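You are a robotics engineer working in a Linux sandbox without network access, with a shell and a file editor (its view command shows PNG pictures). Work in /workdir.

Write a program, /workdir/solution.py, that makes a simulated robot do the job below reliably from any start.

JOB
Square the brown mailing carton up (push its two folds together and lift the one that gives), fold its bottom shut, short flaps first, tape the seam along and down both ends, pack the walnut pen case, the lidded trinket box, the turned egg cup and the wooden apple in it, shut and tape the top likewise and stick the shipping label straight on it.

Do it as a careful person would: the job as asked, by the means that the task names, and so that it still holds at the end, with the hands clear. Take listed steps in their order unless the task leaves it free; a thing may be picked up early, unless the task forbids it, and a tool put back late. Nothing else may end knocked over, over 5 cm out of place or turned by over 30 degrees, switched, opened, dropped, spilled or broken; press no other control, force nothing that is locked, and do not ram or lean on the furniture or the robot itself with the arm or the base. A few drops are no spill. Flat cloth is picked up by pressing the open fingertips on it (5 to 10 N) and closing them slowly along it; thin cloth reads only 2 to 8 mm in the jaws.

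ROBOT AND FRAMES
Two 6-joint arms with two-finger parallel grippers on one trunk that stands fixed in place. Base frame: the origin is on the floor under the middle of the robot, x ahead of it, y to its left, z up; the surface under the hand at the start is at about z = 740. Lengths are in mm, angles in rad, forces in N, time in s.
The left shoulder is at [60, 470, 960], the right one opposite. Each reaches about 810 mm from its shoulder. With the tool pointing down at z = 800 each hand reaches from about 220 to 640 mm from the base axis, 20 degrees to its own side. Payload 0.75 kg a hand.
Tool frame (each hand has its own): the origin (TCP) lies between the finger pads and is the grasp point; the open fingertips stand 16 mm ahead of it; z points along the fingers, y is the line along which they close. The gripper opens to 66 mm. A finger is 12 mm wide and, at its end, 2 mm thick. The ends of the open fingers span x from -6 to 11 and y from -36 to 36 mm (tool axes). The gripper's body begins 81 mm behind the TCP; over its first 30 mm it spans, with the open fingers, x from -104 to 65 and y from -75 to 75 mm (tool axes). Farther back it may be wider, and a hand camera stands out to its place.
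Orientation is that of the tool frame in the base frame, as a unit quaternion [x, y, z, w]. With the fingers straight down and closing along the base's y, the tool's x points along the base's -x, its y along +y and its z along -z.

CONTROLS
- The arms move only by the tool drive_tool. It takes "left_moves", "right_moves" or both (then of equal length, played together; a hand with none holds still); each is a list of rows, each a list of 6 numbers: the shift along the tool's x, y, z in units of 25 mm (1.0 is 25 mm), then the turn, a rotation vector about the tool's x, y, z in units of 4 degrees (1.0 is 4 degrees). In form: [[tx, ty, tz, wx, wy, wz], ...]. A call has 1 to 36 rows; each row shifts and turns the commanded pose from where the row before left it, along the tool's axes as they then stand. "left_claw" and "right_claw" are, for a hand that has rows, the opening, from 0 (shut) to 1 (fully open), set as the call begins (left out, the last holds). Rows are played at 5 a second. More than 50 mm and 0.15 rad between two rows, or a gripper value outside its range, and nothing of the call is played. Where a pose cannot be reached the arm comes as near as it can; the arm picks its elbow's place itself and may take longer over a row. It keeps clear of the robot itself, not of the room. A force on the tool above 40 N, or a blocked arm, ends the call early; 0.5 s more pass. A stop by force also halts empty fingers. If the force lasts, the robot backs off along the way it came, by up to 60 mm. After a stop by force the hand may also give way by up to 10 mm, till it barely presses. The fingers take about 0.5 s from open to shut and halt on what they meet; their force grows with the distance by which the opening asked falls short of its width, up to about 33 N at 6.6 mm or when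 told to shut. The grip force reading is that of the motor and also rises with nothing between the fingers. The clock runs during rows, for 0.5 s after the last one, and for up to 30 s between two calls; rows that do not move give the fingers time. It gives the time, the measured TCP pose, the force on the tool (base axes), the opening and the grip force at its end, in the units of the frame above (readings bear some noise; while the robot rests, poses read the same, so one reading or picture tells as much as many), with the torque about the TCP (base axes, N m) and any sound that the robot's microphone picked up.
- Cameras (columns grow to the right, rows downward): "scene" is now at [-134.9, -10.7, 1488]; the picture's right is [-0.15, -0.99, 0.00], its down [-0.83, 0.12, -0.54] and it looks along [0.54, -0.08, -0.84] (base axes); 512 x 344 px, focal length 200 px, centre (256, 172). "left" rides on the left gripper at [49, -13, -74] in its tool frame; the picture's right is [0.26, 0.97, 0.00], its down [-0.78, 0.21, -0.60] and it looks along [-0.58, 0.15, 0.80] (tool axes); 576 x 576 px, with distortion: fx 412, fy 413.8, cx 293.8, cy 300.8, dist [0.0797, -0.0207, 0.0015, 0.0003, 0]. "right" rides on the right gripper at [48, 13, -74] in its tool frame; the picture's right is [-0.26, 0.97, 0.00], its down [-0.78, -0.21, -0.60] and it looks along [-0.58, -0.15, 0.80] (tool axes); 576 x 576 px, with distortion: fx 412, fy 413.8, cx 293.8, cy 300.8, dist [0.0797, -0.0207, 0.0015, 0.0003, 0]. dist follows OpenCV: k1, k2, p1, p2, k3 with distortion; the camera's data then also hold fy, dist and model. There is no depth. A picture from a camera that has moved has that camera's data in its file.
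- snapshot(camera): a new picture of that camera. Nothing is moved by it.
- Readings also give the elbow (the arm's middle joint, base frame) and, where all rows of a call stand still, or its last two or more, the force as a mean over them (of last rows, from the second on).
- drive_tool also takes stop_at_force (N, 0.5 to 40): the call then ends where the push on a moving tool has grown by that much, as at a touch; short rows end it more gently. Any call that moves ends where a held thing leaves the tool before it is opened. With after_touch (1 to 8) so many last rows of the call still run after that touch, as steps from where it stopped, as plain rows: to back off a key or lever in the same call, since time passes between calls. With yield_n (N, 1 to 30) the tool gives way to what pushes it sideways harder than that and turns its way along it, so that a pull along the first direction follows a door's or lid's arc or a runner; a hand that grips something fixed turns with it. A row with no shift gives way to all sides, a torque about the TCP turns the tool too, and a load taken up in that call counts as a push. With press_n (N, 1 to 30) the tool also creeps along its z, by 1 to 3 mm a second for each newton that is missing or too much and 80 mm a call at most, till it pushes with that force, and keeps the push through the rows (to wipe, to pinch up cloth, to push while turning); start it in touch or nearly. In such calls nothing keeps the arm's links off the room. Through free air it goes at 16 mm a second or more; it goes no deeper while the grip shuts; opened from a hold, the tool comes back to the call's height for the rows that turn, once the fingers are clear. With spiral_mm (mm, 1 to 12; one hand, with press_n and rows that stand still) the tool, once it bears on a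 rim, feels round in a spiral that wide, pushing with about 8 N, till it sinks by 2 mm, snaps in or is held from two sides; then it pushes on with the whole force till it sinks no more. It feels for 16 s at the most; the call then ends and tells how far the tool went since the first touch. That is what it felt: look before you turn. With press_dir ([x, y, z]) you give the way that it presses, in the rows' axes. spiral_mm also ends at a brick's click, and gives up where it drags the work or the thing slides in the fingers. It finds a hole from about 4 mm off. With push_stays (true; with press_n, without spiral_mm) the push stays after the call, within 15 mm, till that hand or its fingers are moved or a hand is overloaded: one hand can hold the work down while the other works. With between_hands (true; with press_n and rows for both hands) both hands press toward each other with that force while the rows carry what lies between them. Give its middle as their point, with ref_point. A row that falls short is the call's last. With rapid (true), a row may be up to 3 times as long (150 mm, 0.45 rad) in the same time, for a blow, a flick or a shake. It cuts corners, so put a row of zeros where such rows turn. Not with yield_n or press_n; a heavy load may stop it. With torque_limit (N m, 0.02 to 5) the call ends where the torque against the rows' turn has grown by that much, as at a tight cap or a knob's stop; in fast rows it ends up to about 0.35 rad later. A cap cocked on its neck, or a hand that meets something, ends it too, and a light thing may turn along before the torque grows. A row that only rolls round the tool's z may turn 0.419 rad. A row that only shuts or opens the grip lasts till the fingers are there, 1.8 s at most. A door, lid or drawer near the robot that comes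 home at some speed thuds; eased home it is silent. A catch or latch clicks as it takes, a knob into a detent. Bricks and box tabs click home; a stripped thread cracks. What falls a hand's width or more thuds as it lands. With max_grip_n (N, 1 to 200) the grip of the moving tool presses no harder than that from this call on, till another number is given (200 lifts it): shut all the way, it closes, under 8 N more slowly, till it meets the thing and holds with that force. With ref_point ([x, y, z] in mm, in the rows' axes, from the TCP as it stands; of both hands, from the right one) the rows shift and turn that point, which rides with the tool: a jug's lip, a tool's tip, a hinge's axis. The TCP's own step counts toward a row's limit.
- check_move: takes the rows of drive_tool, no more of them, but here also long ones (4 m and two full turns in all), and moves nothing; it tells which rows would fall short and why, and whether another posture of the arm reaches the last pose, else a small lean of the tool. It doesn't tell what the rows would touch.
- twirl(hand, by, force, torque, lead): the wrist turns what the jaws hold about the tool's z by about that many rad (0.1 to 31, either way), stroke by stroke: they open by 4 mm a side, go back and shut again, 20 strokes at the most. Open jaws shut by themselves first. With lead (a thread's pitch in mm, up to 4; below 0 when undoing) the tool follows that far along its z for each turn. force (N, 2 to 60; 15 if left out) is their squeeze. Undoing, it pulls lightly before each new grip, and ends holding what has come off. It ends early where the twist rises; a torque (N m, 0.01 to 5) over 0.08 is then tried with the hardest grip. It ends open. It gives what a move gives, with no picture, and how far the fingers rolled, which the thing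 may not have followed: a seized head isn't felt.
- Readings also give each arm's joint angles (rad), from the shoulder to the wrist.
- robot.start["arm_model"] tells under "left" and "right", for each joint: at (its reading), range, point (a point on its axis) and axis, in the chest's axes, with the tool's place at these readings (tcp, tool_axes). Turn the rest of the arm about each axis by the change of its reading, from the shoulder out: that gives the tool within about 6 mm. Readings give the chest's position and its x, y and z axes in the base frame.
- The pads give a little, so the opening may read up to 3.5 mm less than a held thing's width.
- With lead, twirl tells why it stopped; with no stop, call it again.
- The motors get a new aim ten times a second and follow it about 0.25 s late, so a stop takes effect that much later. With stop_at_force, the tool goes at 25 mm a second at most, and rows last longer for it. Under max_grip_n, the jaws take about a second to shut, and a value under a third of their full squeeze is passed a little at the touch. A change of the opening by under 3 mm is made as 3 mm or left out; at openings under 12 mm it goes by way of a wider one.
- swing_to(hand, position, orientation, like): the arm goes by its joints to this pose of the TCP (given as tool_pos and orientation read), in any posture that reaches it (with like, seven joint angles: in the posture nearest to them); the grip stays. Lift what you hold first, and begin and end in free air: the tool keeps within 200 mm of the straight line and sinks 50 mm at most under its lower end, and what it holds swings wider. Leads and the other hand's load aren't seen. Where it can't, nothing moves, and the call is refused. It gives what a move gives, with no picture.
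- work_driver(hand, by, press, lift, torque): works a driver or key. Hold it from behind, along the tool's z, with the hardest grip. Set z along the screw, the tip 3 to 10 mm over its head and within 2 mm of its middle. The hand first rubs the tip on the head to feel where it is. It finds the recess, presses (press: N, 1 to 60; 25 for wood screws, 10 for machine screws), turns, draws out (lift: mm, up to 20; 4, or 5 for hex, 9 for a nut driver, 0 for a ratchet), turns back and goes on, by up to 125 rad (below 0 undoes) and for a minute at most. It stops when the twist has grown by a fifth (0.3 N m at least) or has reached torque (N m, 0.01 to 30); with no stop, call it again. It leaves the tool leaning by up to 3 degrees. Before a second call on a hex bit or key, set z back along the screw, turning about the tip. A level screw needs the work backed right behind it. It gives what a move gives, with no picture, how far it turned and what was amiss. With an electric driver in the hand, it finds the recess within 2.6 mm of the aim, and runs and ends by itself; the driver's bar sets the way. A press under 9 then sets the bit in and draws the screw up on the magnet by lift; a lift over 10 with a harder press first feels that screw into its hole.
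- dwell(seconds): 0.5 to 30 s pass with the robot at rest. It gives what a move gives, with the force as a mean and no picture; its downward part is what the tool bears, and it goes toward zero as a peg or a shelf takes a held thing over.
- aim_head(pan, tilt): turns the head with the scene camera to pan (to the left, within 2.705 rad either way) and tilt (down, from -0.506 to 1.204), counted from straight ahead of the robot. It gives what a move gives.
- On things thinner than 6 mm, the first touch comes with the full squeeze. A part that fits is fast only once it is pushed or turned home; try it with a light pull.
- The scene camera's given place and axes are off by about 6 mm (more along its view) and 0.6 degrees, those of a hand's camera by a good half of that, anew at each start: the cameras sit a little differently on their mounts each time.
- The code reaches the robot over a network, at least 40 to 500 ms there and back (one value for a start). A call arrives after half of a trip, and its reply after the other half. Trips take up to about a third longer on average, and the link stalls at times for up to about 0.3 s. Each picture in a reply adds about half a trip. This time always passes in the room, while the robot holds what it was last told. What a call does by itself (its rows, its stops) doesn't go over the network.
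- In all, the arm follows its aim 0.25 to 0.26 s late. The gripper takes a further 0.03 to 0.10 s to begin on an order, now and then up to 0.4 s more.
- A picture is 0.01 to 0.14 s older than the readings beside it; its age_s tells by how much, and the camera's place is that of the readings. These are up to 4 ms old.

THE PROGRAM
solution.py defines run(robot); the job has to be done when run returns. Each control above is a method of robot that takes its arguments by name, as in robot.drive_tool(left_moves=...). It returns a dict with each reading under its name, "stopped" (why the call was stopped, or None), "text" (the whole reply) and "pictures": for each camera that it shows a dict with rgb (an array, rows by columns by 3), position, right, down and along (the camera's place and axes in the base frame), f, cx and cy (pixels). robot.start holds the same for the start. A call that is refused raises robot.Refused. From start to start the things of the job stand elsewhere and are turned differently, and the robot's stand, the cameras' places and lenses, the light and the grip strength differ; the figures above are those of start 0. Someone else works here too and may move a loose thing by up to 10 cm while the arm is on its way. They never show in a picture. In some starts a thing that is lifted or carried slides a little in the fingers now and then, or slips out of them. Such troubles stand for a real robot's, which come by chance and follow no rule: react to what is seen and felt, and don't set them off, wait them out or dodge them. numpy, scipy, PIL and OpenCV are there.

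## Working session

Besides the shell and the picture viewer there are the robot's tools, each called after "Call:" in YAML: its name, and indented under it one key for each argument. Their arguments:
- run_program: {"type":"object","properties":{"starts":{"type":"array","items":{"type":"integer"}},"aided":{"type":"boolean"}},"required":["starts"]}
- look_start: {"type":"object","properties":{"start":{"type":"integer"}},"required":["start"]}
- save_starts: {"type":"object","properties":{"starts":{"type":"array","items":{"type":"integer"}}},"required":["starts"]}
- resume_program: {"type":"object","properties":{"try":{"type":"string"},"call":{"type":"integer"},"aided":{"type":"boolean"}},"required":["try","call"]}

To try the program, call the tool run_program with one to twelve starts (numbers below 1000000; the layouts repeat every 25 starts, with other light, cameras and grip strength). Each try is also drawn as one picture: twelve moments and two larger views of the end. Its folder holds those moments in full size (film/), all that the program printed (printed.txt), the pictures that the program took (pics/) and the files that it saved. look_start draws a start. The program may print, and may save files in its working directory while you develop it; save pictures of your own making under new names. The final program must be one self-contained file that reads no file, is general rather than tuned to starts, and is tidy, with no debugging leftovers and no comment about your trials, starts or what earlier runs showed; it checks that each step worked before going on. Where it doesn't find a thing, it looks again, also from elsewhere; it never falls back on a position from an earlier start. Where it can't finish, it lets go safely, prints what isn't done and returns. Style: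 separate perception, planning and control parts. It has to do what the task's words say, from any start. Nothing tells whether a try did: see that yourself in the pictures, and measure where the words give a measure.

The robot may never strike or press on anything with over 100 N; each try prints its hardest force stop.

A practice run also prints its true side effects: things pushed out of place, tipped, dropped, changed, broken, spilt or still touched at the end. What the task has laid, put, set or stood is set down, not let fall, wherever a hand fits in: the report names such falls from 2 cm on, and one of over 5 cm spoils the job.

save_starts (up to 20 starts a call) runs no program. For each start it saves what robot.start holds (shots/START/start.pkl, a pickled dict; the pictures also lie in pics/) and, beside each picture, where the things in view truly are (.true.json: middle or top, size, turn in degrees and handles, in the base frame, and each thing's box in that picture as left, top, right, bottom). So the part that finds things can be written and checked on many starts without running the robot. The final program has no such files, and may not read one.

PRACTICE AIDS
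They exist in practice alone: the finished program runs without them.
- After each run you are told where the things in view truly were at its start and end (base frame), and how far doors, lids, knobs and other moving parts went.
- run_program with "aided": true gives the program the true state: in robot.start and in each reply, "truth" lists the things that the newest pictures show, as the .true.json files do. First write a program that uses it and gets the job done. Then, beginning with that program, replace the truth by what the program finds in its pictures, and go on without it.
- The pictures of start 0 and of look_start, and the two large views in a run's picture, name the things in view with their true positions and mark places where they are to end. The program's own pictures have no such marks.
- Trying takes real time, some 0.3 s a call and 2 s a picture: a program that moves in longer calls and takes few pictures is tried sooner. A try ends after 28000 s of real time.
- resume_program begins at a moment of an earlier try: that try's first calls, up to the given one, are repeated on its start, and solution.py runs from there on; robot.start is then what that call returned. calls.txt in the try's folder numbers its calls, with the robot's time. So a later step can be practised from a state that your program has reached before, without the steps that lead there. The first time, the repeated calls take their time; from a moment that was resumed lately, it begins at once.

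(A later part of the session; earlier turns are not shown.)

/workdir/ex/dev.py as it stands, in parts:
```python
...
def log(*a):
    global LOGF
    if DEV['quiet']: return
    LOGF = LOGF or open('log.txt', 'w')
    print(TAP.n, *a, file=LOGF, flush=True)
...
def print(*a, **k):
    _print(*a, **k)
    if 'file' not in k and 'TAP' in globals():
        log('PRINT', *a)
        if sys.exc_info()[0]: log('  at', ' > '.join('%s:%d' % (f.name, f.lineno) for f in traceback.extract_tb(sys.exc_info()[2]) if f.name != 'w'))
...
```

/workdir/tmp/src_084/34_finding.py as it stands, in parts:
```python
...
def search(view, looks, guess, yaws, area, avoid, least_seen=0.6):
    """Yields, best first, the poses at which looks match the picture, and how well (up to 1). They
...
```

View /workdir/tmp/m.png

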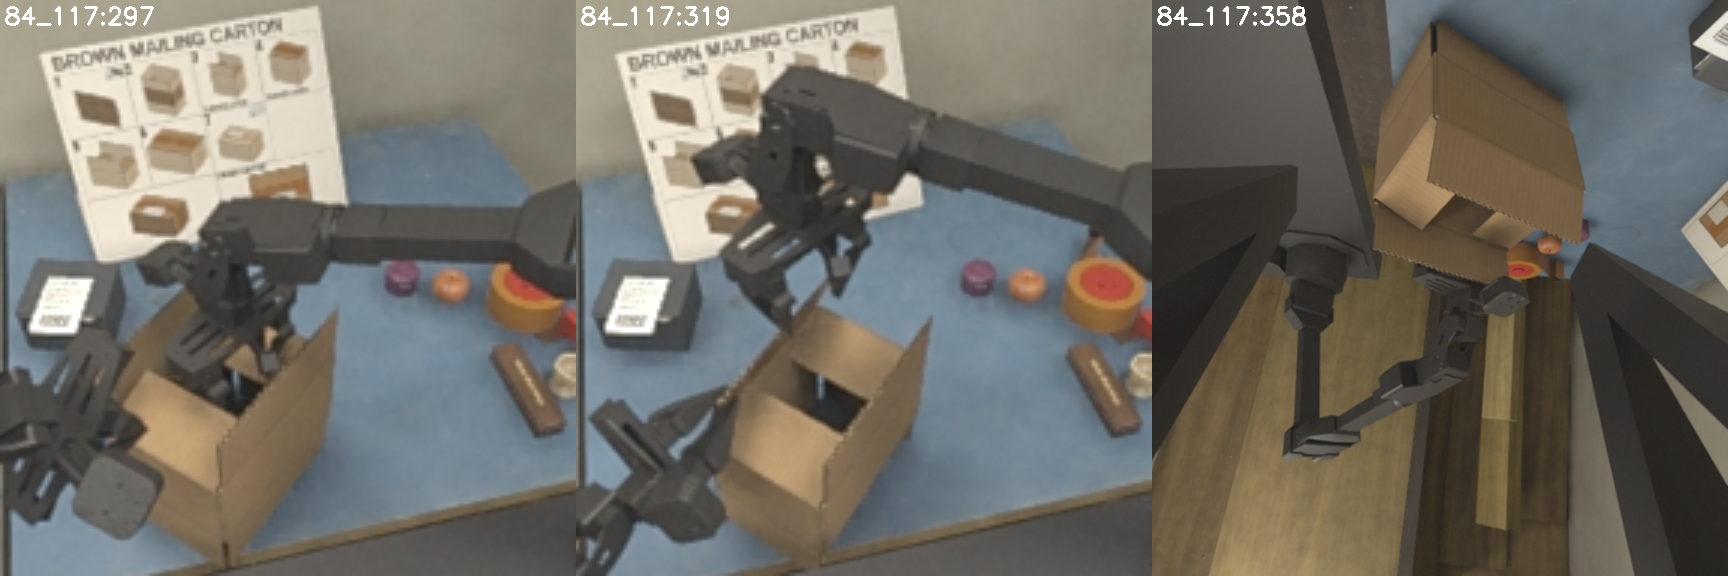

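```bash
cd /workdir && sed -n 1,40p src/44_poses.py; grep -n "def flap_stroke" -B12 -A16 src/44_poses.py; W=200 tools/lg.sh 084_107 250 330 'TRACK\|STOP\|PRINT Tr\|snap scene\|at attempt'; tools/mv.sh 084_107 274 297 | grep trace | cut -c1-200
```

```text
# ======================================================================================
# Planning: where the tool stands against the things (angles in degrees)
# ======================================================================================

WORK = Pose([366, -75, TABLE], rz(-48 * DEG))                    # where both hands reach the carton's bottom
PACKING = Pose([388, -83, TABLE], WORK.R)                        # and its top
TIPPED = Pose([390, -130, TABLE], rz(-68 * DEG) @ rx(-SQUARE))   # where it lies while it is turned over
BESIDE = -250                                                    # right of this y, items are handy for packing
PARKED = {"left": np.array([0.11, -0.22, 1.5, 0.62, 1.78, -1.48]),       # out of the way, watching the carton
          "right": np.array([-0.4, -0.26, 1.53, 0.57, 2.0, -1.85])}
SIGNS = (1, -1)
SPREAD = np.array([-68, 0, -68, 0])                              # the flaps while the carton is packed
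UPRIGHT = -9                                                     # the long ones before they are folded
UPRIGHT_GRIPS, ALL_GRIPS = (0, 8, 14, 20, 28), (0, 10, 20, 30, 40, 50)    # tilts of the tool

# The places in the carton, from its floor's middle. The gripper only fits in near the middle,
# so the last two items stand on the pen case.
SLOTS = {"pen case": (0, -9, 0), "trinket box": (0, 43, 0), "egg cup": (36, -9, 26), "apple": (-34, -9, 26)}


def open_carton():
    """The carton as it stands to be packed."""
    return Carton(WORK).folded(90).over().placed(PACKING).resting()


def at_work(carton):
    """The carton as it should stand for the work on its upper end."""
    return carton.placed(PACKING if carton.flaps[1, 0] > 1 else WORK).resting()


def has_strayed(carton, distance, angle):
    return np.any(np.array(at_work(carton).pose.apart(carton.pose)) > [distance, angle * DEG])


def slot(carton, name):
    """An item's place in the carton, as a list of goals (cost, pose)."""
    return [(0, carton.pose @ Pose(np.add(SLOTS[name], FLOOR * Z)))]


def tip_at(point, R, x=3.8, y=0.0, z=FINGERTIP):
72-    """The same beyond square, so steeply that the carton folds rather than slides."""
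73-    return fold_pose(place, lean, np.interp(lean, [115, 142], [48, 40]), 1)
74-
75-
76-def tips_on_flap(carton, k, angle, spot, R, face=-1, y=0.0):
77-    """The fingertips on a flap's outer (face -1) or inner face, at spot (along, from the crease)."""
78-    flap = carton.flap(k, 0, angle * DEG)
79-    normal = face * flap.R[:, 1]
80-    room = CARD / 2 + 4.6 * abs(normal @ R[:, 0]) + (0 if y else 2 * abs(normal @ R[:, 1]))
81-    return tip_at(flap([spot[0], 0, spot[1]]) + room * normal, R, y=y)
82-
83-
84:def flap_stroke(carton, k, along, stages, toward, y=0.0):
85-    """Poses that fold a flap in by its outer face, from stages (angle, distance from the crease,
86-    lean of the tool). toward is the way of the tool's x in the crease's frame."""
87-    return [tips_on_flap(carton, k, angle, (along, distance),
88-                         carton.hinge(k).R @ rx(lean * DEG) @ axes(-Z, toward), y=y)
89-            for angle, distance, lean in stages]
90-
91-
92-def flap_spread(carton, k, angle, along):
93-    """The shut fingers that push a flap out: their edge on its free edge, later their tips on its face."""
94-    R = carton.hinge(k).R @ rx(np.interp(-angle, [0, 49, 75, 120], [20, 42, 42, 24]) * DEG) @ axes(-Z, Y)
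95-    if angle < -62:
96-        return tips_on_flap(carton, k, angle, (along, 50), R, 1)
97-    return edge_at(carton.flap(k, 0, angle * DEG)([along, CARD / 2, FLAP]), R, 21)
98-
99-
100-def flap_pinch(carton, k, angle, spot, side, sign):
250 TRACK fold_flaps:2720<attempt:3180 [360.2 -72.1 861.8] yaw -46.9 lean 88.2 [-0. 0. 5. 0.] err [ 1.5 -2.3 0.8] spread 0.0 yaw -0.5 2.6s
283 snap scene bbf=1 btf=1 bw=91 fbf=1 ftf=0 lbf=67 lw=89 rbf=104 rtf=0 rw=89
283 TRACK fold_flaps:2734<attempt:3180 [350.6 -67.6 861.8] yaw -48.4 lean 84.1 [-0. 98. 5. 98.] err [ 0.1 -4.1 0.8] spread 4.6 yaw 0.0 0.1s
296 STOP stopped in row 2 (left hand): the arm was blocked; the commanded pose is now the measured one
296 PRINT Trouble with the step 'fold the bottom shut': a move was stopped (stopped in row 2 (left hand): the arm was blocked; the commanded pose is now the measured one).
296 at attempt:3180 > <lambda>:3089 > fold_flaps:2740 > trace:2029 > follow:1963
303 PRINT Trouble with the step 'let go': a move was stopped (out of reach).
303 at attempt:3180 > <lambda>:3165 > release:2418 > claw:2060 > follow:1963
310 snap scene bbf=0 fbf=0 lbf=53 rbf=62
312 TRACK fold_flaps:2720<attempt:3180 [326.4 -86.7 861.8] yaw -43.4 lean 87.2 [-1. 98. 4. 98.] err [ 1. -0.6 0.8] spread 0.0 yaw -0.9 2.7s
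313 snap scene bbf=0 fbf=0 lbf=53 rbf=62
315 TRACK raise_flaps:2699<fold_flaps:2723 [326.4 -87. 861.8] yaw -43.3 lean 87.3 [-1. 98. 3. 98.] err [ 1.1 -0.9 0.8] spread 0.0 yaw -0.9 2.8s
274 trace:2029| l [288 -35 922] lag [-1 -1 -0] F [-1 -1 4] push [4 -7 -7] gap 0| r [355 -85 925] lag [1 -1 -1] F [-3 -3 2] push [3 4 0] gap 65
275 trace:2029| l [288 -35 922] lag [-1 -1 0] F [0 0 4] push [3 -7 -8] gap 0| r [355 -85 924] lag [1 -2 -0] F [-3 -2 3] push [3 4 -0] gap 65
276 trace:2029| r [355 -85 926] lag [-3 -0 -1] F [1 2 1] push [3 3 -0] gap 65
277 trace:2029| r [353 -87 927] lag [-5 2 -2] F [4 4 2] push [2 2 -1] gap 66
278 trace:2029| r [350 -88 920] lag [-3 4 0] F [3 2 4] push [0 2 -2] gap 66
279 trace:2029| r [346 -85 912] lag [0 0 3] F [0 -3 3] push [0 3 -2] gap 66
280 trace:2029| r [346 -84 911] lag [1 -0 -0] F [1 0 8] push [0 4 0] gap 66
281 trace:2029| r [346 -84 911] lag [1 -0 0] F [1 0 7] push [1 4 0] gap 66
289 trace:2029| l [343 38 965] lag [-4 -2 -1] F [-1 4 4] push [-0 -1 -0] gap 2
290 trace:2029| l [343 37 965] lag [-8 -5 -2] F [1 5 4] push [-1 -1 -1] gap 3
291 trace:2029| l [343 37 965] lag [-13 -8 -4] F [2 11 6] push [-2 -2 -3] gap 4
292 trace:2029| l [342 35 964] lag [-16 -10 -7] F [3 17 10] push [-4 -3 -6] gap 6
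293 trace:2029| l [342 34 964] lag [-19 -13 -10] F [0 22 14] push [-4 -3 -8] gap 7
294 trace:2029| l [338 30 964] lag [-19 -12 -14] F [2 11 16] push [-4 -3 -8] gap 9
295 trace:2029| l [319 14 964] lag [-3 1 -19] F [2 8 20] push [-4 -3 -8] gap 11
296 trace:2029| l [320 14 964] lag [0 0 0] F [-2 2 1] gap 10
296 at attempt:3180 > <lambda>:3089 > fold_flaps:2740 > trace:2029 > follow:1963
```

```bash
cd /workdir && cat > tmp/fs.py <<'E'
import glob,re,os,sys,numpy as np
V=lambda s:np.array([float(x) for x in s.split()])
for pat in sys.argv[1:]:
  out=[]
  for d in sorted(glob.glob('/workdir/runs/%s_start*'%pat)):
    L=open(d+'/log.txt').read().split('\n'); last=None; snap=''
    for i,l in enumerate(L):
        if 'snap scene' in l: snap=l
        m=re.search(r'TRACK (\w+):\d+\S* \[(.*?)\] yaw (\S+) lean (\S+) \[(.*?)\] err \[(.*?)\]',l)
        if not m: continue
        p=V(m[2]); y=np.radians(float(m[3])); e=V(m[6])
        if 'pinch the long' in L[i+1] and last is not None:
            R=np.array([[np.cos(y),np.sin(y)],[-np.sin(y),np.cos(y)]])
            w='b' if p[2]>830 else 't'
            g=lambda k:(re.search(k+r'=(-?\d+)',snap) or [0,'?'])[1]
            s=R@((p-e)-last)[:2]
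            out.append('%s%s dx%3.0f dy%3.0f err%2.0f L%s R%s'%(os.path.basename(d)[9:],w,s[0],s[1],(R@e[:2])[0],g('l'+w+'f'),g('r'+w+'f')))
        last=p
  for w in 'bt': print(' | '.join(o for o in out if w+' ' in o[:5]))
E
python3 tmp/fs.py 082 083 084; grep -n "def fit_carton" -B3 -A50 src/34_finding.py; grep -n "def find_carton" -A25 src/34_finding.py
```

```text
79b dx -6 dy -8 err-3 L91 R104 | 82b dx-10 dy -3 err 2 L83 R104 | 87b dx-10 dy -3 err 2 L76 R104 | 88b dx-12 dy -5 err-0 L79 R104 | 89b dx -8 dy -0 err-6 L84 R104 | 91b dx-16 dy -6 err-3 L76 R106 | 92b dx-10 dy -6 err-0 L83 R102 | 93b dx -6 dy -6 err-2 L91 R104 | 94b dx -6 dy -3 err 0 L92 R104 | 95b dx -7 dy -3 err-1 L88 R102 | 96b dx-13 dy -3 err 0 L82 R104 | 97b dx-15 dy -8 err 2 L86 R105
79t dx -5 dy -2 err-3 L93 R104 | 82t dx -4 dy -1 err-3 L100 R98 | 87t dx -4 dy  1 err-3 L96 R98 | 88t dx -1 dy -2 err-1 L101 R96 | 91t dx -4 dy -3 err-3 L95 R103 | 92t dx -7 dy  0 err 0 L94 R104 | 93t dx -5 dy -0 err-4 L92 R103 | 95t dx -7 dy  1 err-2 L89 R104 | 96t dx -2 dy  0 err 0 L102 R98 | 97t dx -8 dy -0 err-2 L93 R104
100b dx -7 dy -5 err-1 L91 R104 | 101b dx -6 dy -7 err-0 L90 R102 | 102b dx-10 dy -8 err 1 L83 R105 | 103b dx-12 dy -6 err 1 L86 R104 | 105b dx -8 dy -2 err 1 L91 R102 | 106b dx-15 dy -5 err 0 L78 R104 | 108b dx -8 dy -2 err-1 L83 R103 | 109b dx -7 dy -4 err 1 L95 R104 | 110b dx -9 dy -3 err-2 L78 R104 | 111b dx -8 dy -9 err-1 L87 R102 | 114b dx -6 dy -3 err 2 L88 R105 | 119b dx -5 dy -4 err-1 L91 R102
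100t dx -4 dy -1 err 0 L94 R103 | 101t dx -5 dy -1 err-1 L98 R98 | 102t dx -4 dy -2 err 0 L98 R98 | 103t dx -6 dy -1 err-1 L96 R103 | 105t dx -8 dy -1 err 1 L93 R105 | 106t dx -6 dy  0 err-2 L91 R103 | 108t dx -2 dy  0 err-2 L97 R99 | 109t dx -1 dy -1 err 1 L103 R92 | 110t dx -5 dy  1 err-3 L92 R103 | 111t dx -1 dy -3 err 0 L100 R95 | 114t dx -6 dy  1 err-5 L94 R104 | 119t dx -0 dy -1 err-3 L101 R96
104b dx -7 dy -6 err-2 L91 R104 | 107b dx-13 dy -2 err 3 L67 R104 | 107b dx -4 dy -0 err-1 L95 R102 | 112b dx -8 dy -2 err 0 L82 R105 | 113b dx -8 dy -5 err-0 L88 R104 | 115b dx -5 dy -4 err 0 L91 R103 | 116b dx-16 dy -8 err-1 L82 R106 | 117b dx-14 dy -7 err-0 L69 R103 | 118b dx-10 dy -4 err-0 L85 R103 | 120b dx -8 dy -2 err 0 L85 R103 | 122b dx-17 dy -6 err 2 L86 R106 | 124b dx-10 dy -1 err-0 L80 R103
104t dx -0 dy -2 err-2 L96 R102 | 107t dx -7 dy  0 err-1 L95 R104 | 112t dx -1 dy -1 err-2 L101 R97 | 113t dx -7 dy -2 err-1 L89 R104 | 115t dx -3 dy  1 err-0 L99 R99 | 116t dx -5 dy -0 err-1 L98 R99 | 118t dx -2 dy -1 err-2 L101 R96 | 124t dx -6 dy  1 err-1 L91 R103
132-    return changed(x) if found > 0.34 and max(error[:2]) < 3 else None
133-
134-
135:def fit_carton(views, carton, others=(), loose=(), slack=16.0):
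136-    """The carton as the views show it, near the given one, or None. Of its flaps, the loose
137-    ones may stand at other angles, and so may its walls as long as neither end is shut."""
138-
139-    def changed(x):
140-        flaps = carton.flaps.copy()
141-        flaps[0, list(loose)] = x[4:]
142-        return Carton(Pose([*x[:2], carton.pose.p[2]], rz(x[2]) @ carton.pose.R), x[3], flaps).resting()
143-
144-    start = np.r_[carton.pose.p[:2], 0, carton.lean, carton.flaps[0, list(loose)]]
145-    shears = carton.lean > 2 * FLAT_LEAN and carton.flaps[:, 0].max() < 80 * DEG
146-    spread = [slack, slack, 0.15, 0.008 * slack if shears else 1e-6] + [0.3] * len(loose)
147-
148-    def fit(start):
149-        return fit_outlines(views, lambda x: {"card": list(changed(x).boxes())}, start, spread, slack, others)
150-
151-    best = fit(start)
152-    for k in range(4, len(start)):
153-        other = max((fit(np.r_[best[0][:k], angle * DEG, best[0][k + 1:]]) for angle in range(88, -89, -22)),
154-                    key=lambda each: each[2])
155-        best = other if other[2] > best[2] + 0.025 else best
156-    x, error, found = best
157-    return changed(x) if found > 0.55 and max(error[:2]) < 4 else None
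158-
159-
160-def find_carton(view, shapes, others=()):
161-    """The carton, shaped and resting like one of the given ones but up to a hand's length from it."""
162-    best, top = None, 0.4
163-    for carton in shapes:
164-        pose, match = next(search(view, {"card": list(carton.placed(Pose()).boxes())}, carton.pose,
165-                                  np.arange(-8, 9) * 5 * DEG, near(carton.pose, 150), view.covered(others)), (None, 0))
166-        if match > top:
167-            best, top = carton.placed(pose), match
168-    return best
169-
170-
171-def find_table(view):
172-    """The corners (x, y) of the blue table top."""
173-    low, cell = np.array([100.0, -1000.0]), 8.0
174-    layer, seen = view.from_above(view.likeness("table"), TABLE, low, [900, 700], cell)
175-    blue = cv2.morphologyEx(((layer > 0) & seen).astype(np.uint8), cv2.MORPH_OPEN, np.ones((3, 3)))
176-    count, labels, stats, _ = cv2.connectedComponentsWithStats(blue)
177-    large = [k for k in range(1, count) if stats[k, cv2.CC_STAT_AREA] > 0.15 * stats[1:, cv2.CC_STAT_AREA].max()]
178-    if not large:
179-        raise Failed("the table isn't to be seen")
180-    return cv2.boxPoints(cv2.minAreaRect((low + cell * np.argwhere(np.isin(labels, large))).astype(np.float32)))
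181-
182-
183-def taped_share(view, carton, points):
184-    """The share of those points on the carton's seam that the view shows to be more orange or
185-    more shiny than the card on both sides. Points that it doesn't show are taken on trust."""
160:def find_carton(view, shapes, others=()):
161-    """The carton, shaped and resting like one of the given ones but up to a hand's length from it."""
162-    best, top = None, 0.4
163-    for carton in shapes:
164-        pose, match = next(search(view, {"card": list(carton.placed(Pose()).boxes())}, carton.pose,
165-                                  np.arange(-8, 9) * 5 * DEG, near(carton.pose, 150), view.covered(others)), (None, 0))
166-        if match > top:
167-            best, top = carton.placed(pose), match
168-    return best
169-
170-
171-def find_table(view):
172-    """The corners (x, y) of the blue table top."""
173-    low, cell = np.array([100.0, -1000.0]), 8.0
174-    layer, seen = view.from_above(view.likeness("table"), TABLE, low, [900, 700], cell)
175-    blue = cv2.morphologyEx(((layer > 0) & seen).astype(np.uint8), cv2.MORPH_OPEN, np.ones((3, 3)))
176-    count, labels, stats, _ = cv2.connectedComponentsWithStats(blue)
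177-    large = [k for k in range(1, count) if stats[k, cv2.CC_STAT_AREA] > 0.15 * stats[1:, cv2.CC_STAT_AREA].max()]
178-    if not large:
179-        raise Failed("the table isn't to be seen")
180-    return cv2.boxPoints(cv2.minAreaRect((low + cell * np.argwhere(np.isin(labels, large))).astype(np.float32)))
181-
182-
183-def taped_share(view, carton, points):
184-    """The share of those points on the carton's seam that the view shows to be more orange or
185-    more shiny than the card on both sides. Points that it doesn't show are taken on trust."""
```

```bash
cd /workdir && cat > tmp/ls.py <<'E'
import glob,re,os,sys,numpy as np
V=lambda s:np.array([float(x) for x in s.split()])
for pat in sys.argv[1:]:
  out=[]
  for d in sorted(glob.glob('/workdir/runs/%s_start*'%pat)):
    on=False
    for l in open(d+'/log.txt'):
        if 'pinch the long' in l: on=True; m=0; f=0
        elif on and ('TRACK' in l or 'PRINT' in l): on=False; out.append('%s:%.0f/%.0fN'%(os.path.basename(d)[9:],m,f))
        elif on and ' trace:' in l:
            g=re.search(r'\| l \[.*?\] lag \[(.*?)\] F \[(.*?)\]',l)
            if g: m=max(m,np.linalg.norm(V(g[1])*[.6,.6,1])); f=max(f,np.linalg.norm(V(g[2])))
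  print(' '.join(out))
E
python3 tmp/ls.py 079 082 083 084; grep -n "def raising" -B22 -A22 src/46_planner.py; grep -n "def flap_pinch" -A12 src/44_poses.py; cat tools/pure.py
```

```text
50:3/9N 50:1/8N 51:3/8N 51:2/10N 52:3/10N 52:1/6N 55:3/10N 55:2/9N 56:4/11N 56:2/10N 58:2/9N 58:2/9N 59:3/10N 59:1/8N 60:3/9N 60:2/10N 61:4/10N 65:3/8N 65:2/10N 72:0/0N 72:4/10N 72:3/9N
79:3/10N 79:2/7N 82:3/8N 82:2/10N 87:20/23N 87:3/8N 88:4/9N 88:1/8N 89:2/8N 91:14/16N 91:2/10N 92:2/9N 92:1/9N 93:2/7N 93:2/9N 94:3/9N 95:3/7N 95:2/10N 96:3/8N 96:1/8N 97:4/12N 97:4/10N
100:3/13N 100:1/9N 101:3/11N 101:1/7N 102:3/10N 102:1/8N 103:2/8N 103:2/9N 105:3/10N 105:2/10N 106:6/8N 106:3/11N 108:3/8N 108:2/8N 109:2/10N 109:1/9N 110:17/19N 110:2/11N 111:2/8N 111:1/9N 114:3/9N 114:3/9N 119:3/8N 119:2/10N
104:3/9N 104:3/8N 107:20/26N 107:2/8N 107:3/8N 112:3/9N 112:1/7N 113:3/11N 113:3/12N 115:2/9N 115:1/8N 116:11/19N 116:2/11N 117:23/28N 118:3/8N 118:2/9N 120:2/7N 122:3/9N 124:3/9N 124:1/11N
79-                options.append((0.1 * abs(first - last), [poses[0].backed(25)] + poses + [poses[-1].backed(25)],
80-                                [end * pose.R[:, 0] for pose in path]))
81-            ways.append(self.way("tip the carton over", [arm], options, 36))
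82-        return ways
83-
84-    def spreading(self, carton):
85-        """The ways that push both long flaps out from inside, opposite each other, as far as there is room."""
86-        room, pairs = Room(self.blocks), []
87-        last = {k: next((angle + 4 for angle in range(-104, -121, -4) if room.clearance(
88-            dots(carton.flap(k, 0, angle * DEG)([[x, 0, FLAP] for x in range(-102, 103, 12)]))) < 5), -120) for k in (0, 2)}
89-        for along in (55, 65, 45, 35):
90-            ways = []
91-            for arm, k, sign in ((self.left, 2, 1), (self.right, 0, -1)):
92-                poses = [flap_spread(carton, k, angle, sign * along)
93-                         for angle in np.linspace(carton.flaps[0, k] / DEG + 14, last[k], 10)]
94-                ways.append(best_way(arm, [(0.4 * abs(along - 55), [poses[0].shifted(45 * Z)] + poses, None)], 0,
95-                                     Room(self.blocks + carton.blocks(without=[k]))))
96-            pairs += [ways] * all(ways)
97-        if not pairs:
98-            raise Failed("there is no room or reach to spread the flaps")
99-        return max(pairs, key=lambda ways: min(min(way.room, 20) - way.cost for way in ways))
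100-
101:    def raising(self, carton):
102-        """The pinches that bend the long flaps so far that they then stand upright, and draw the carton to its place."""
103-        ways = []
104-        for arm, k in ((self.left, 2), (self.right, 0)):
105-            options, now = [], carton.flaps[0, k] / DEG
106-            for sign, side in itertools.product(SIGNS, (30, 15, 45)):
107-                stages = [(carton, angle) for angle in np.linspace(now, UPRIGHT + (UPRIGHT - now) / 3, 9)]
108-                poses = [flap_pinch(each, k, angle, (50, FLAP - 24), side, sign) for each, angle in stages + [(at_work(carton), UPRIGHT)]]
109-                options.append((0.3 * abs(side - 30), [poses[0].backed(50)] + poses, None))
110-            ways.append(self.way("raise the flaps", [arm], options, 26, carton.blocks(without=[k])))
111-        return ways
112-
113-    def folding_short(self, carton):
114-        """The strokes that fold both short flaps: the left with shut fingers, the right with one
115-        of its open ones, so that it ends as a wedge between the flaps. They are offset so as to
116-        push the tube square."""
117-        angles, parts = (-25, -10, 10, 30, 50, 70, 92), carton.blocks(without=[1, 3])
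118-        shut, spread, offset = [], [], np.clip(1.2 * (90 - carton.lean / DEG), -6, 6)
119-        for sign, most in itertools.product(SIGNS, (80, 70, 60)):
120-            stages = zip(angles, (51, 51, 51, 51, 48, 45, 42), np.minimum((80, 80, 75, 58, 46, 42, 42), most))
121-            shut.append((0.5 * (80 - most), flap_stroke(carton, 3, offset + 22, stages, sign * X), None))
122-            stages = zip(angles, (51, 51, 51, 51, 56, 61, 63), np.minimum((80, 80, 72, 55, 36, 16, 0), most))
123-            spread.append((0.5 * (80 - most), flap_stroke(carton, 1, offset - 22, stages, sign * X, sign * 34), None))
100:def flap_pinch(carton, k, angle, spot, side, sign):
101-    """The tips on both faces of a flap, coming from its free edge (side 0) or its +x end (90)."""
102-    z = ry(side * DEG) @ -Z
103-    return carton.flap(k, 0, angle * DEG) @ tip_at([spot[0], 0, spot[1]], axes(z, sign * np.cross(Y, z)))
104-
105-
106-def behind_corner(carton, k, way, tilt, lean, sign, off=0):
107-    """The shut fingers' edge on the top of a wall, at the end where a push turns the carton that way (1 is to
108-    the left). They tilt across the wall and lean along it."""
109-    along, top = (SHORT / 2 - 20, LID - CARD) if k % 2 else (LONG / 2 - 20, LID)
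110-    R = ry(lean * DEG) @ rx(tilt * DEG) @ axes(-Z, sign * Y)
111-    return carton.wall(k) @ edge_at(np.array([way * along, -CARD - off, top]), R, 22, sign)
112-
"""exec this for the pure source"""
import glob
exec(compile(''.join(open(f).read() for f in sorted(glob.glob('/workdir/src/*.py'))),'/workdir/solution.py','exec'))
_print=print
```

```bash
cd /workdir && cat src/62_handling.py; W=160 tools/lg.sh 084_122 700 812 'SIGHT apple\|WAY\|PRINT Tr\|at attempt' | tail -30
```

```text
# ======================================================================================
# The job: handling the loose things
# ======================================================================================


def grip_on(cell, hand, name, grip):
    """Shuts a hand, which has the pose grip on a thing, and checks by the fingers' gap that it has it."""
    cell.body.claw(0, hand)
    if not -7 < hand.gap - THINGS[name].width < 6:
        raise Failed(f"the fingers missed the {name}")
    hand.held = (name, grip.inverse())
    del cell.things[name]


def let_go(cell, hand, gap, pose):
    """Opens a hand, which leaves the thing that it held at pose."""
    name = hand.held[0]
    if hand.gap < THINGS[name].width - 12:
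        raise Failed(f"the {name} has slipped out")
    cell.body.claw(gap, hand)
    hand.held = None
    cell.things[name] = pose


def item_ways(cell, name, goals, tilts, rise=20, without=()):
    carton = cell.carton
    if carton.flaps[0, 0] < -45 * DEG:    # spread flaps give way
        carton = carton.folded(1.2 * SPREAD)
    return cell.planner([name, *without]).moving(THINGS[name], cell.things[name], goals,
                                                 cell.carton_blocks(carton), tilts, rise)


def move_item(cell, name, goals, tilts, rise=20):
    """Sets an item at the best of goals(), which gives (cost, pose) pairs, and returns its pose
    there. None if no hand can do that."""
    body, ready = cell.body, cell.approach(name, lambda: item_ways(cell, name, goals(), tilts, rise))
    if not ready:
        return None
    hand, (take, put) = ready
    cell.close_in(hand, name, take[1], 45)
    grip_on(cell, hand, name, take.detail.inverse() @ take[1])
    body.move({hand: take[2]}, 80)
    put_down(cell, put)
    return put.detail


def put_down(cell, way):
    body, hand = cell.body, cell.begin(way)
    body.move({hand: way[1]}, 80)
    body.settle(hand)
    body.move({hand: way[2].shifted(0.5 * Z)}, 30)
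    let_go(cell, hand, way.gap, way.detail)
    body.move({hand: way[3]}, 80)


def rake(cell, name):
    """Swings an item that is too far to be gripped nearer. False if that can't be done."""
    body, others = cell.body, {each: pose for each, pose in cell.things.items() if each in ITEMS and each != name}
    ready = cell.approach(name, lambda: cell.planner(ITEMS).raking(THINGS[name], cell.things[name], cell.carton_blocks(),
                                                                   blocks_of(others)))
    if not ready:
        return False
    hand, (way,) = ready
    body.move({hand: way[1]}, 50)
    body.settle(hand)
    body.trace({hand: way[2:-1]}, 14, (6, 8))
    cell.things[name] = way.detail[-1]
    body.move({hand: way[-1]}, 60, pushes={hand: 0 * Z})
    return True


def take_gun(cell):
    """Lifts the tape gun with the right hand."""
    body, hand = cell.body, cell.right
    _, (way,) = cell.approach("tape gun", lambda: [cell.planner(["tape gun"]).taking_gun(cell.things["tape gun"])])
    cell.close_in(hand, "tape gun", way[1], 45)
    grip_on(cell, hand, "tape gun", GUN_GRIP)
    hand.load = GUN_WEIGHT
    body.move({hand: way[2:]}, 60)


def lay_gun(cell, pose):
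    body, hand = cell.body, cell.right
    for look in (True, True, False):
        way = cell.planner().taking_gun(pose, hand.held[1].inverse())
        cell.go(hand, hand.arm.joints(way[-1], way.start))
        body.settle(hand)
        if not (look and cell.has_slid(hand, 8)):
            break
    body.move({hand: way[-2:2:-1]}, 60)
    hand.load = 0.4 * GUN_WEIGHT
    body.move({hand: way[1].toward(way[2], 0.4)}, 40)
    hand.load = 0
    body.press({hand: 0 * Z}, 2)
    let_go(cell, hand, way.gap, pose)
    body.move({hand: way[0]})


def release(cell, hand):
    """Frees a hand from whatever it was doing: it sets down what it holds, opens and draws back.
    Only the label, which can't be put back, is kept."""
    body = cell.body
    hand.point = np.zeros(3)
    if hand in cell.parked():
        return
    body.press({hand: 0 * Z}, 2)
    if hand.held and hand.gap < THINGS[hand.held[0]].width - 12:
        name, held = hand.held
        cell.things[name] = on_table(*(hand.pose @ held).p[:2], (hand.pose @ held).yaw)
        hand.held, hand.load = None, 0
        cell.fallen |= {name} & set(ITEMS)
    if not hand.held:
        body.claw(max(hand.gap, 24) if hand.gap > 0.5 else 0, hand)
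    if not hand.held or hand.held[0] == "peeled label":
        body.move({hand: hand.retreat(60, 25)}, 60)
    elif hand.held[0] == "tape gun":
        cell.has_slid(hand, 8)
        lay_gun(cell, cell.gun_place)
    else:
        name, held = hand.held
        spots = spots_for(cell, name, now=hand.aim @ held)
        way = cell.planner().putting(hand.arm, THINGS[name], held.inverse(), spots, cell.carton_blocks())
        if not way:
            raise Failed(f"there is no place to set the {name} down")
        put_down(cell, way)


def gun_room(cell):
    """The room that it takes to lift the gun where it lies."""
    way = cell.planner(["tape gun", *ITEMS]).taking_gun(cell.things["tape gun"])
    return swept_room([way], [part for pose in way[1:] for part in GUN.blocks_at(pose @ GUN_GRIP.inverse())])


def spots_for(cell, name, keep_free=None, count=400, now=None):
    """Free places for a thing that stands on the table, or else is at the pose now."""
    rooms = [Room(blocks_of(cell.things, [name]) + cell.carton_blocks() + cell.fixtures), keep_free,
             name in ITEMS and gun_room(cell)]
    return free_spots(name, now or cell.things[name], cell.table, list(filter(None, rooms)), count)


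def good_spots(cell, name, keep_free):
    """The free places from which an item can be packed later on."""
    planner = cell.planner(ITEMS)
    return [(cost, spot) for cost, spot in spots_for(cell, name, keep_free, 30) if planner.packs_from(name, spot)]


def put_aside(cell, name, keep_free):
    """Moves a thing out of the room that is to be kept free. False if that can't be done now."""
    if name in ITEMS:
        return any(move_item(cell, name, lambda: spots(cell, name, keep_free), ALL_GRIPS) for spots in (good_spots, spots_for))
    for _, spot in spots_for(cell, name, keep_free):
        try:
            cell.planner([name]).taking_gun(spot)
        except Failed:
            continue
        take_gun(cell)
        lay_gun(cell, spot)
        cell.gun_place = spot
        return True
    return False


def clear(cell, keep_free, names):
    """Puts the named things aside, and with them the items that hem them in. Returns those for which there is no way."""
    names = sorted(names, key=lambda name: -np.ptp(THINGS[name].skin[:, 0]))    # the big ones first
    hemming = [name for name in ITEMS if name in cell.things and name not in names
               and any(cell.things[name].apart(cell.things[other])[0] < 120 for other in names)]
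    while names:
        moved = next((name for name in names + hemming if put_aside(cell, name, keep_free)), None)
        if moved is None:
            break
        (names if moved in names else hemming).remove(moved)
    return names


def fetch(cell, name, goals, tilts, rise=20):
    """As move_item, but if need be the item is first brought to a handier place, and other things
    are cleared out of its way."""
    thing, shoulder = THINGS[name], cell.right.arm.shoulder

    def handier():
        now = cell.things[name].p
        return [(cost, spot) for cost, spot in spots_for(cell, name) if np.linalg.norm(spot.p - now) > 30
                and np.linalg.norm(spot.p - shoulder) < max(np.linalg.norm(now - shoulder) - 25, 560)]

    for _ in range(6):
        cell.park()
        cell.track()
        cell.seek([each for each in ITEMS if each in cell.things])
        pose = move_item(cell, name, goals, tilts, rise)
        if pose:
            return pose
        if move_item(cell, name, handier, ALL_GRIPS):
            continue
        for loose in (ITEMS, [*ITEMS, "tape gun"]):
            ways, passed = item_ways(cell, name, handier(), ALL_GRIPS, without=loose), [cell.things[name]]
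            if not ways and thing.symmetry:
                ways = cell.planner(loose).raking(thing, cell.things[name], cell.carton_blocks())
                passed = ways and ways[0].detail
            if ways:
                break
        else:
            return None
        keep_free = swept_room(ways[:1], [part for each in passed for part in thing.blocks_at(each)])
        others = [each for each in loose if each in cell.things and each != name
                  and intrudes(keep_free, each, cell.things[each])]
        if len(clear(cell, keep_free, others)) == len(others) and not (thing.symmetry and rake(cell, name)):
            return None
    return None


def pack(cell, name):
    """Puts an item in its place in the carton. If the hand's camera doesn't show it there, it is
    looked for on the table. One that has slipped into the carton may stay as it lies."""
    pose = fetch(cell, name, lambda: slot(cell.carton, name), UPRIGHT_GRIPS, 100)
    hand = cell.left if cell.right in cell.parked() else cell.right
    if pose and is_gone(cell.eyes.view(hand), placed_looks(THINGS[name].looks, pose)):
        cell.park()
        cell.sight(name, cell.eyes.view(), anywhere=True)
    inside = cell.carton.pose.inverse() @ cell.things[name]
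    if np.any(np.abs(inside.p[:2]) > [LONG / 2, SHORT / 2]):
        raise Failed(f"the {name} doesn't get into the carton")
    cell.packed[name] = inside
    del cell.things[name]


707 PRINT Trouble with the step 'pack the pen case': a move was stopped (stopped in row 20 (right hand): the held thing left the tool; the commanded pose is now
707 at attempt:3180 > <lambda>:3094 > pack:2520 > fetch:2495 > move_item:2348 > put_down:2353 > begin:2137 > go:2132 > travel:1978 > follow:1963
718 SIGHT apple None True [ 730.1 -129.7] -135 err [155.4 38.9] 0.0 age 0 0.1s
748 SIGHT apple None True [ 730.2 -130.2] -135 err [155.5 38.5] 0.0 age 0 0.0s
777 SIGHT apple None True [ 729.2 -186.8] -135 err [154.5 -18.1] 0.0 age 0 0.1s
806 SIGHT apple None True [ 729.8 -186.7] -135 err [155.1 -18. ] 0.0 age 0 0.0s
806 PRINT Trouble with the step 'pack the apple': the apple doesn't get into the carton.
806 at attempt:3180 > <lambda>:3094 > pack:2527
812 SIGHT apple None True [ 729.9 -186.9] -135 err [155.2 -18.2] 0.0 age 0 0.0s
812 PRINT Trouble with the step 'pack the apple': the apple doesn't get into the carton.
812 at attempt:3180 > <lambda>:3094 > pack:2527
```

```bash
cd /workdir && W=160 tools/lg.sh 084_122 40 812 'SIGHT apple\|STEP' | tail -22; python3 tools/snaps.py 1.0 2 84_122:718 84_122:806; sed -n 1,132p src/34_finding.py
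```

```text
293 SIGHT apple right True [580.3 13.5] -135 err [7.1 4.2] 0.0 age 0 0.0s
311 SIGHT apple None True [ 573.1 -176.1] -135 err [ 0.4 -3.5] 0.0 age 0 0.0s
313 SIGHT apple right True [ 575. -174.1] -135 err [ 2.4 -1.4] 0.0 age 0 0.0s
316 SIGHT apple right True [ 574.7 -174.1] -135 err [ 2. -1.4] 0.0 age 0 0.1s
333 SIGHT apple None True [ 574.7 -172.8] -135 err [ 0. -4.2] 0.0 age 0 0.0s
333 STEP 2 square the carton up t531
380 STEP 3 stand it bottom up t616
402 STEP 4 fold the bottom shut t647
489 STEP 5 tape the bottom t759
606 STEP 6 tip the carton over t994
632 STEP 7 stand it upright t1043
655 STEP 8 spread the flaps t1075
692 STEP 9 pack the pen case t1130
696 SIGHT apple None True [ 729.3 -186.6] -135 err [154.6 -17.9] 0.0 age 0 0.1s
718 SIGHT apple None True [ 730.1 -129.7] -135 err [155.4 38.9] 0.0 age 0 0.1s
743 STEP 10 pack the trinket box t1204
748 SIGHT apple None True [ 730.2 -130.2] -135 err [155.5 38.5] 0.0 age 0 0.0s
772 STEP 11 pack the egg cup t1252
777 SIGHT apple None True [ 729.2 -186.8] -135 err [154.5 -18.1] 0.0 age 0 0.1s
801 STEP 12 pack the apple t1289
806 SIGHT apple None True [ 729.8 -186.7] -135 err [155.1 -18. ] 0.0 age 0 0.0s
812 SIGHT apple None True [ 729.9 -186.9] -135 err [155.2 -18.2] 0.0 age 0 0.0s
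# ======================================================================================
# Perception: finding things
# ======================================================================================

WORK_AREA = np.array([[120.0, -850.0], [760.0, 520.0]])


def placed_looks(looks, pose):
    return {colour: [pose(points) for points in solids] for colour, solids in looks.items()}


def mean_under(image, mask):
    """The image's mean under the mask, for each place of that."""
    return cv2.matchTemplate(image, np.float32(mask / max(mask.sum(), 1)), cv2.TM_CCORR)


def search(view, looks, guess, yaws, area, avoid, least_seen=0.6):
    """Yields, best first, the poses at which looks match the picture, and how well (up to 1). They
    differ from guess by a shift within area and a turn about the vertical by one of yaws. What
    is hidden doesn't count against a pose, as long as the share least_seen is in view."""
    points = guess(np.concatenate(sum(looks.values(), [])))
    z, extent = points[:, 2].mean(), np.linalg.norm(points - guess.p, axis=1).max()
    cell = np.clip(extent / 30, 2.0, 5.0)
    half = int((1.5 * extent + 20) / cell)
    low, high = np.array(area[0]) - half * cell, np.array(area[1]) + half * cell
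    blocked, seen = view.from_above(avoid, z, low, high, cell)
    seen = np.float32(seen & (blocked == 0))
    layers = {colour: seen * view.from_above(np.clip(2 * view.likeness(colour), -1, 1), z, low, high, cell)[0]
              for colour in looks}
    rim, matches = np.ones((2 * int(9 / cell) + 1,) * 2, np.uint8), []
    for yaw in yaws:
        match = 0
        for colour, solids in placed_looks(looks, Pose(guess.p, rz(yaw) @ guess.R)).items():
            rays = [points - view.pose.p for points in solids]
            shadows = [view.pose.p + ray * (z - view.pose.p[2]) / np.minimum(ray[:, 2:], -1) for ray in rays]
            inside = filled((2 * half + 1,) * 2, [(s - guess.p)[:, 1::-1] / cell + half for s in shadows])
            around = cv2.dilate(inside, rim, iterations=2) - cv2.dilate(inside, np.ones((3, 3)))
            within, without = (mean_under(layers[colour], mask)
                               / np.maximum(mean_under(seen, mask), least_seen) ** 0.7 for mask in (inside, around))
            match += np.minimum((within - without) / 2, np.minimum(within, -without) + 0.25) / len(looks)
        matches.append(match)
    best, turns = np.max(matches, axis=0), np.argmax(matches, axis=0)
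    while best.max() > -1:
        peak = np.unravel_index(best.argmax(), best.shape)
        yield Pose([*(area[0] + cell * np.array(peak)), guess.p[2]], rz(yaws[turns[peak]]) @ guess.R), best[peak]
        cv2.circle(best, (int(peak[1]), int(peak[0])), int(extent / cell), -1.0, -1)


def fit_outlines(views, model, start, spread, slack, others=()):
    """Fits the numbers x, of which model(x) gives looks, to the views. slack (mm) is how far
    the first guess may be off; others are solids whose neighbourhood is left out. Returns x,
    its uncertainty, and the share of the expected outline that was found in place."""
    start, avoid = np.r_[start, 0.0], [view.covered(others) for view in views]
    images, x = [{colour: view.likeness(colour) for colour in model(start[:-1])} for view in views], start
    for reach in (slack, slack / 2, slack / 4, 0):
        looks, outlines = model(x[:-1]), []
        middle = np.concatenate(sum(looks.values(), [])).mean(axis=0)
        for view, image, mask in zip(views, images, avoid):
            pixels = reach * view.focal[0] / np.linalg.norm(middle - view.pose.p) + (4 if view.hand else 2)
            noise = max(pixels / 4, 1.5 if view.hand else 0.5)
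            outlines += [(Outline(view, solids, mask).snap(image[colour], pixels), colour, noise)
                         for colour, solids in looks.items()]

        def misses(x):    # the last number is how much the head's blur shrinks an outline
            looks = model(x[:-1])
            return np.concatenate([(o.misses(looks[colour]) - x[-1] * (o.view.hand is None)) / noise
                                   for o, colour, noise in outlines])

        x, error = robust_fit(misses, x, [*spread, 1.0], 1.0, start, rounds=3)
    expected = sum(outline.expected for outline, _, _ in outlines)
    return x[:-1], error[:-1], np.sum(np.abs(misses(x)) < 2) / max(expected, 8)


def near(pose, distance):
    return pose.p[:2] + [[-distance], [distance]]


def find_on_table(view, looks, symmetry, guess=None, others=(), facing=0.0):
    """The pose of something that stands on the table, or None. It is sought near guess, if
    that is given, else all over the table, turned by at most a right angle from facing."""

    def fitted(pose):
        x, error, found = fit_outlines([view], lambda x: placed_looks(looks, on_table(*x)), [*pose.p[:2], pose.yaw],
                                       [15, 15, 0.15 if symmetry else 1e-6], 8, others)
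        return (on_table(*x), found) if found > 0.3 and max(error[:2]) < 5 else (pose, 0.0)

    step, avoid, finds = 6 * DEG * bool(symmetry), view.covered(others), [(0.0, None)]
    if guess is None:
        guess, area, steps, least_seen = on_table(450, -150, facing), WORK_AREA, np.arange(-15, 15), 0.8
    else:
        unmoved, found = fitted(guess)
        if found > 0.6:
            return unmoved
        area, steps, least_seen = near(guess, 130), np.arange(-8, 9), 0.4
    for rough, match in itertools.islice(search(view, looks, guess, np.unique(steps * step), area, avoid, least_seen), 6):
        if match > 0.2:
            pose, match = next(search(view, looks, rough, np.unique(np.arange(-2, 3) * step / 2), near(rough, 20),
                                      avoid, least_seen), (rough, 0))
            pose, found = fitted(pose)
            finds.append((match + found / 2, pose))
    merit, pose = max(finds, key=lambda find: find[0])
    return pose if merit > (1.05 if area is WORK_AREA else 0.8) else None


def find_on_card(view, thing, guess, others):
    """The pose of a thing that has fallen onto the flat carton or into the open one, or None."""
    looks = {f"{colour} on card": solids for colour, solids in placed_looks(thing.looks, Pose(3 * CARD * Z)).items()}
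    pose = find_on_table(view, looks, thing.symmetry, guess and on_table(*guess.p[:2], guess.yaw), others)
    return pose and pose.shifted(3 * CARD * Z)


def is_gone(view, looks):
    """Whether the view shows little of a thing's first colour where its looks should be."""
    colour, solids = next(iter(looks.items()))
    inside = cv2.erode(view.covered(solids), np.ones((9, 9))) > view.hidden
    return inside.sum() > 300 and np.mean(view.likeness(colour)[inside] > 0) < 0.3


def fit_held(views, looks, tool, held, others=()):
    """The pose on the tool of a thing that may have slid or turned between the fingers, or None."""

    def changed(x):
        return (held @ Pose([x[0], 0, x[1]])).turned(x[2] * Y, FINGERTIP * Z)

    fits = []
    for slides, turns in (([0], range(-32, 33, 8)), (range(-20, 111, 20), range(-104, 57, 8))):
        fits += [fit_outlines(views, lambda x: placed_looks(looks, tool @ changed(x)), [slid, sunk, turned * DEG],
                              [10, 12, 0.25], 6, others) for slid in slides for sunk in (0, -12) for turned in turns]
        x, error, found = max(fits, key=lambda fit: fit[2])
        if found > 0.6:
            break
    return changed(x) if found > 0.34 and max(error[:2]) < 3 else None
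```

View /workdir/tmp/m.png

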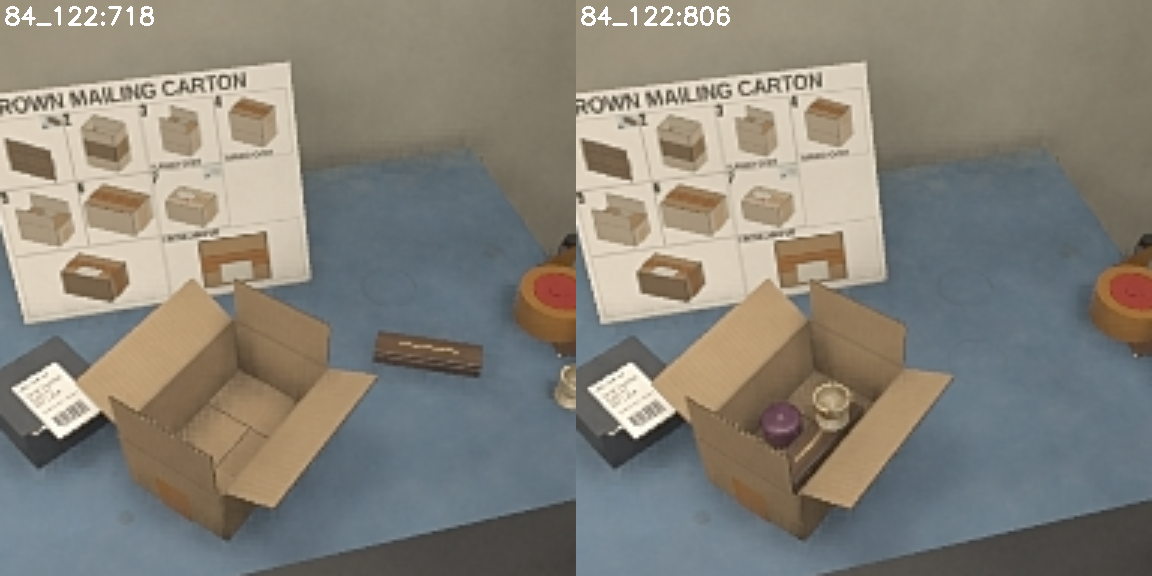

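```bash
cd /workdir && grep -n "def backdrop" -B6 -A16 src/*.py | cut -d- -f2- | cut -c1-170; grep -n "def free_spots" -A32 src/46_planner.py; grep -n "def intrudes" -A6 src/*.py | cut -c1-190; grep -n "def packs_from" -A14 src/46_planner.py; W=160 tools/lg.sh 084_122 40 333 'SIGHT apple None\|PRINT Tr'
```

```text
173-TABLE_TOP = block([-400, -1500, 600], [1500, 1500, TABLE])
174-STAND = [block([-400, -800, 770], [198, 800, 838]),      # what the robot keeps out of: its platform and shoulders
175-         *[block([60 - r, y - r, 826], [60 + r, y + r, top], 85) for y in (-470, 470) for r, top in ((115, 920), (85, 1000))]]
176-UNSEEN = block([0, -900, TABLE], [900, 900, 850])        # what things may fill till they are found
177-
178-
src/25_things.py:179:def backdrop(things):
180-    """The room behind the farthest of the things, where the board with the instructions leans."""
181-    front = max([600.0] + [part.corners[:, 0].max() for part in blocks_of(things)]) + 35
182-    return block([0, -900, 0], [400, 900, 330]).placed(Pose([front, 0, TABLE], ry(20 * DEG)))
410:def free_spots(name, pose, table, rooms, count):
411-    """(cost, pose) for the best places on the table, clear of rooms, where a thing that is now at
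412-    pose could stand. Cheap are those that the right arm, which packs, reaches with ease, and for what
413-    may roll, those far from the table's edge."""
414-    thing, shoulder, spots = THINGS[name], Arm("right").shoulder, []
415-    for x, y in itertools.product(range(240, 660, 20), range(-800, 400, 15)):
416-        outward = np.array([x, y]) - shoulder[:2]
417-        cost = np.clip(0.08 * (np.linalg.norm(outward) - 520), 0, 12) + 0.006 * np.hypot(x - pose.p[0], y - pose.p[1])
418-        cost += 4 * (y > BESIDE - 10)
419-        if not thing.symmetry:
420-            cost += 0.06 * max(0, 130 - cv2.pointPolygonTest(table, (x, y), True))
421-        yaws = {"pen case": np.arctan2(*outward[::-1]) + np.array([0, 0.5, -0.5, SQUARE]),
422-                "tape gun": pose.yaw + np.array([0, 0.2, -0.2, -0.4, 0.4] if outward[1] < 150 else [])}
423-        spots += [(cost + k, on_table(x, y, yaw)) for k, yaw in enumerate(yaws.get(name, [pose.yaw]))]
424-    rim = cv2.convexHull(np.float32(thing.skin[thing.skin[:, 2] < 1, :2]))[:, 0]
425-    for margin in (18,) if name in ITEMS else (18, 11, 5):
426-        free = ((cost + 2 * (18 - margin), spot) for cost, spot in sorted(spots, key=lambda each: each[0])
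427-                if all(cv2.pointPolygonTest(table, tuple(spot([*xy, 0])[:2]), True) > 5 for xy in 0.72 * rim)
428-                and not any(intrudes(room, name, spot, margin) for room in rooms))
429-        best = list(itertools.islice(free, count))
430-        if best:
431-            return best
432-    return []
433-
434-
src/46_planner.py:371:def intrudes(room, name, pose, margin=12.0):
src/46_planner.py-372-    return any(distance_to(room, name, pose, step) < margin for step in (17, 1))    # a few points tell most cases
src/46_planner.py-373-
src/46_planner.py-374-
src/46_planner.py-375-def plan_workplace(left, right, fixtures, table, things, start, stuck):
src/46_planner.py-376-    """Where the flat carton, now at start, is best squared up: the places that it is to be slid to, the
src/46_planner.py-377-    room that is needed for the job then, and the things that stand in it. The stuck ones have to stay."""
311:    def packs_from(self, name, pose):
312-        """Whether an item at pose can be packed once the carton stands open, or at least be moved by the right hand."""
313-        thing, carton = THINGS[name], open_carton().folded(1.2 * SPREAD)
314-        parts = carton.blocks()
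315-        return (any(take.arm is self.right and take.room > 8
316-                    for _, take in self.takes(thing, pose, Room(self.blocks + parts), ALL_GRIPS))
317-                or bool(self.moving(thing, pose, slot(carton, name), parts, UPRIGHT_GRIPS, 100)))
318-
319-
320-# ======================================================================================
321-# Planning: the use of the table
322-# ======================================================================================
323-
324-
325-def later_ways(planner):
42 SIGHT apple None True [531.4 -21.5] 0 err [ 2.3 -2. ] 0.0 age 0 0.2s
46 SIGHT apple None True [531.3 -21.6] 0 err [ 2.2 -2.1] 0.0 age 0 0.0s
197 SIGHT apple None True [ 259.5 -500.2] 15 err [-5.3 -0.4] 0.0 age 0 0.0s
217 SIGHT apple None True [ 260. -500.5] 15 err [-4.8 -0.6] 0.0 age 0 0.0s
251 SIGHT apple None True [575.6 6.4] -135 err [ 2.4 -3. ] 0.0 age 0 0.0s
255 SIGHT apple None True [575.5 6.3] -135 err [ 2.4 -3.1] 0.0 age 0 0.0s
280 SIGHT apple None True [575.5 6.1] -135 err [ 2.3 -3.2] 0.0 age 0 0.0s
284 SIGHT apple None True [575.4 6.3] -135 err [ 2.2 -3.1] 0.0 age 0 0.0s
311 SIGHT apple None True [ 573.1 -176.1] -135 err [ 0.4 -3.5] 0.0 age 0 0.0s
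333 SIGHT apple None True [ 574.7 -172.8] -135 err [ 0. -4.2] 0.0 age 0 0.0s
```

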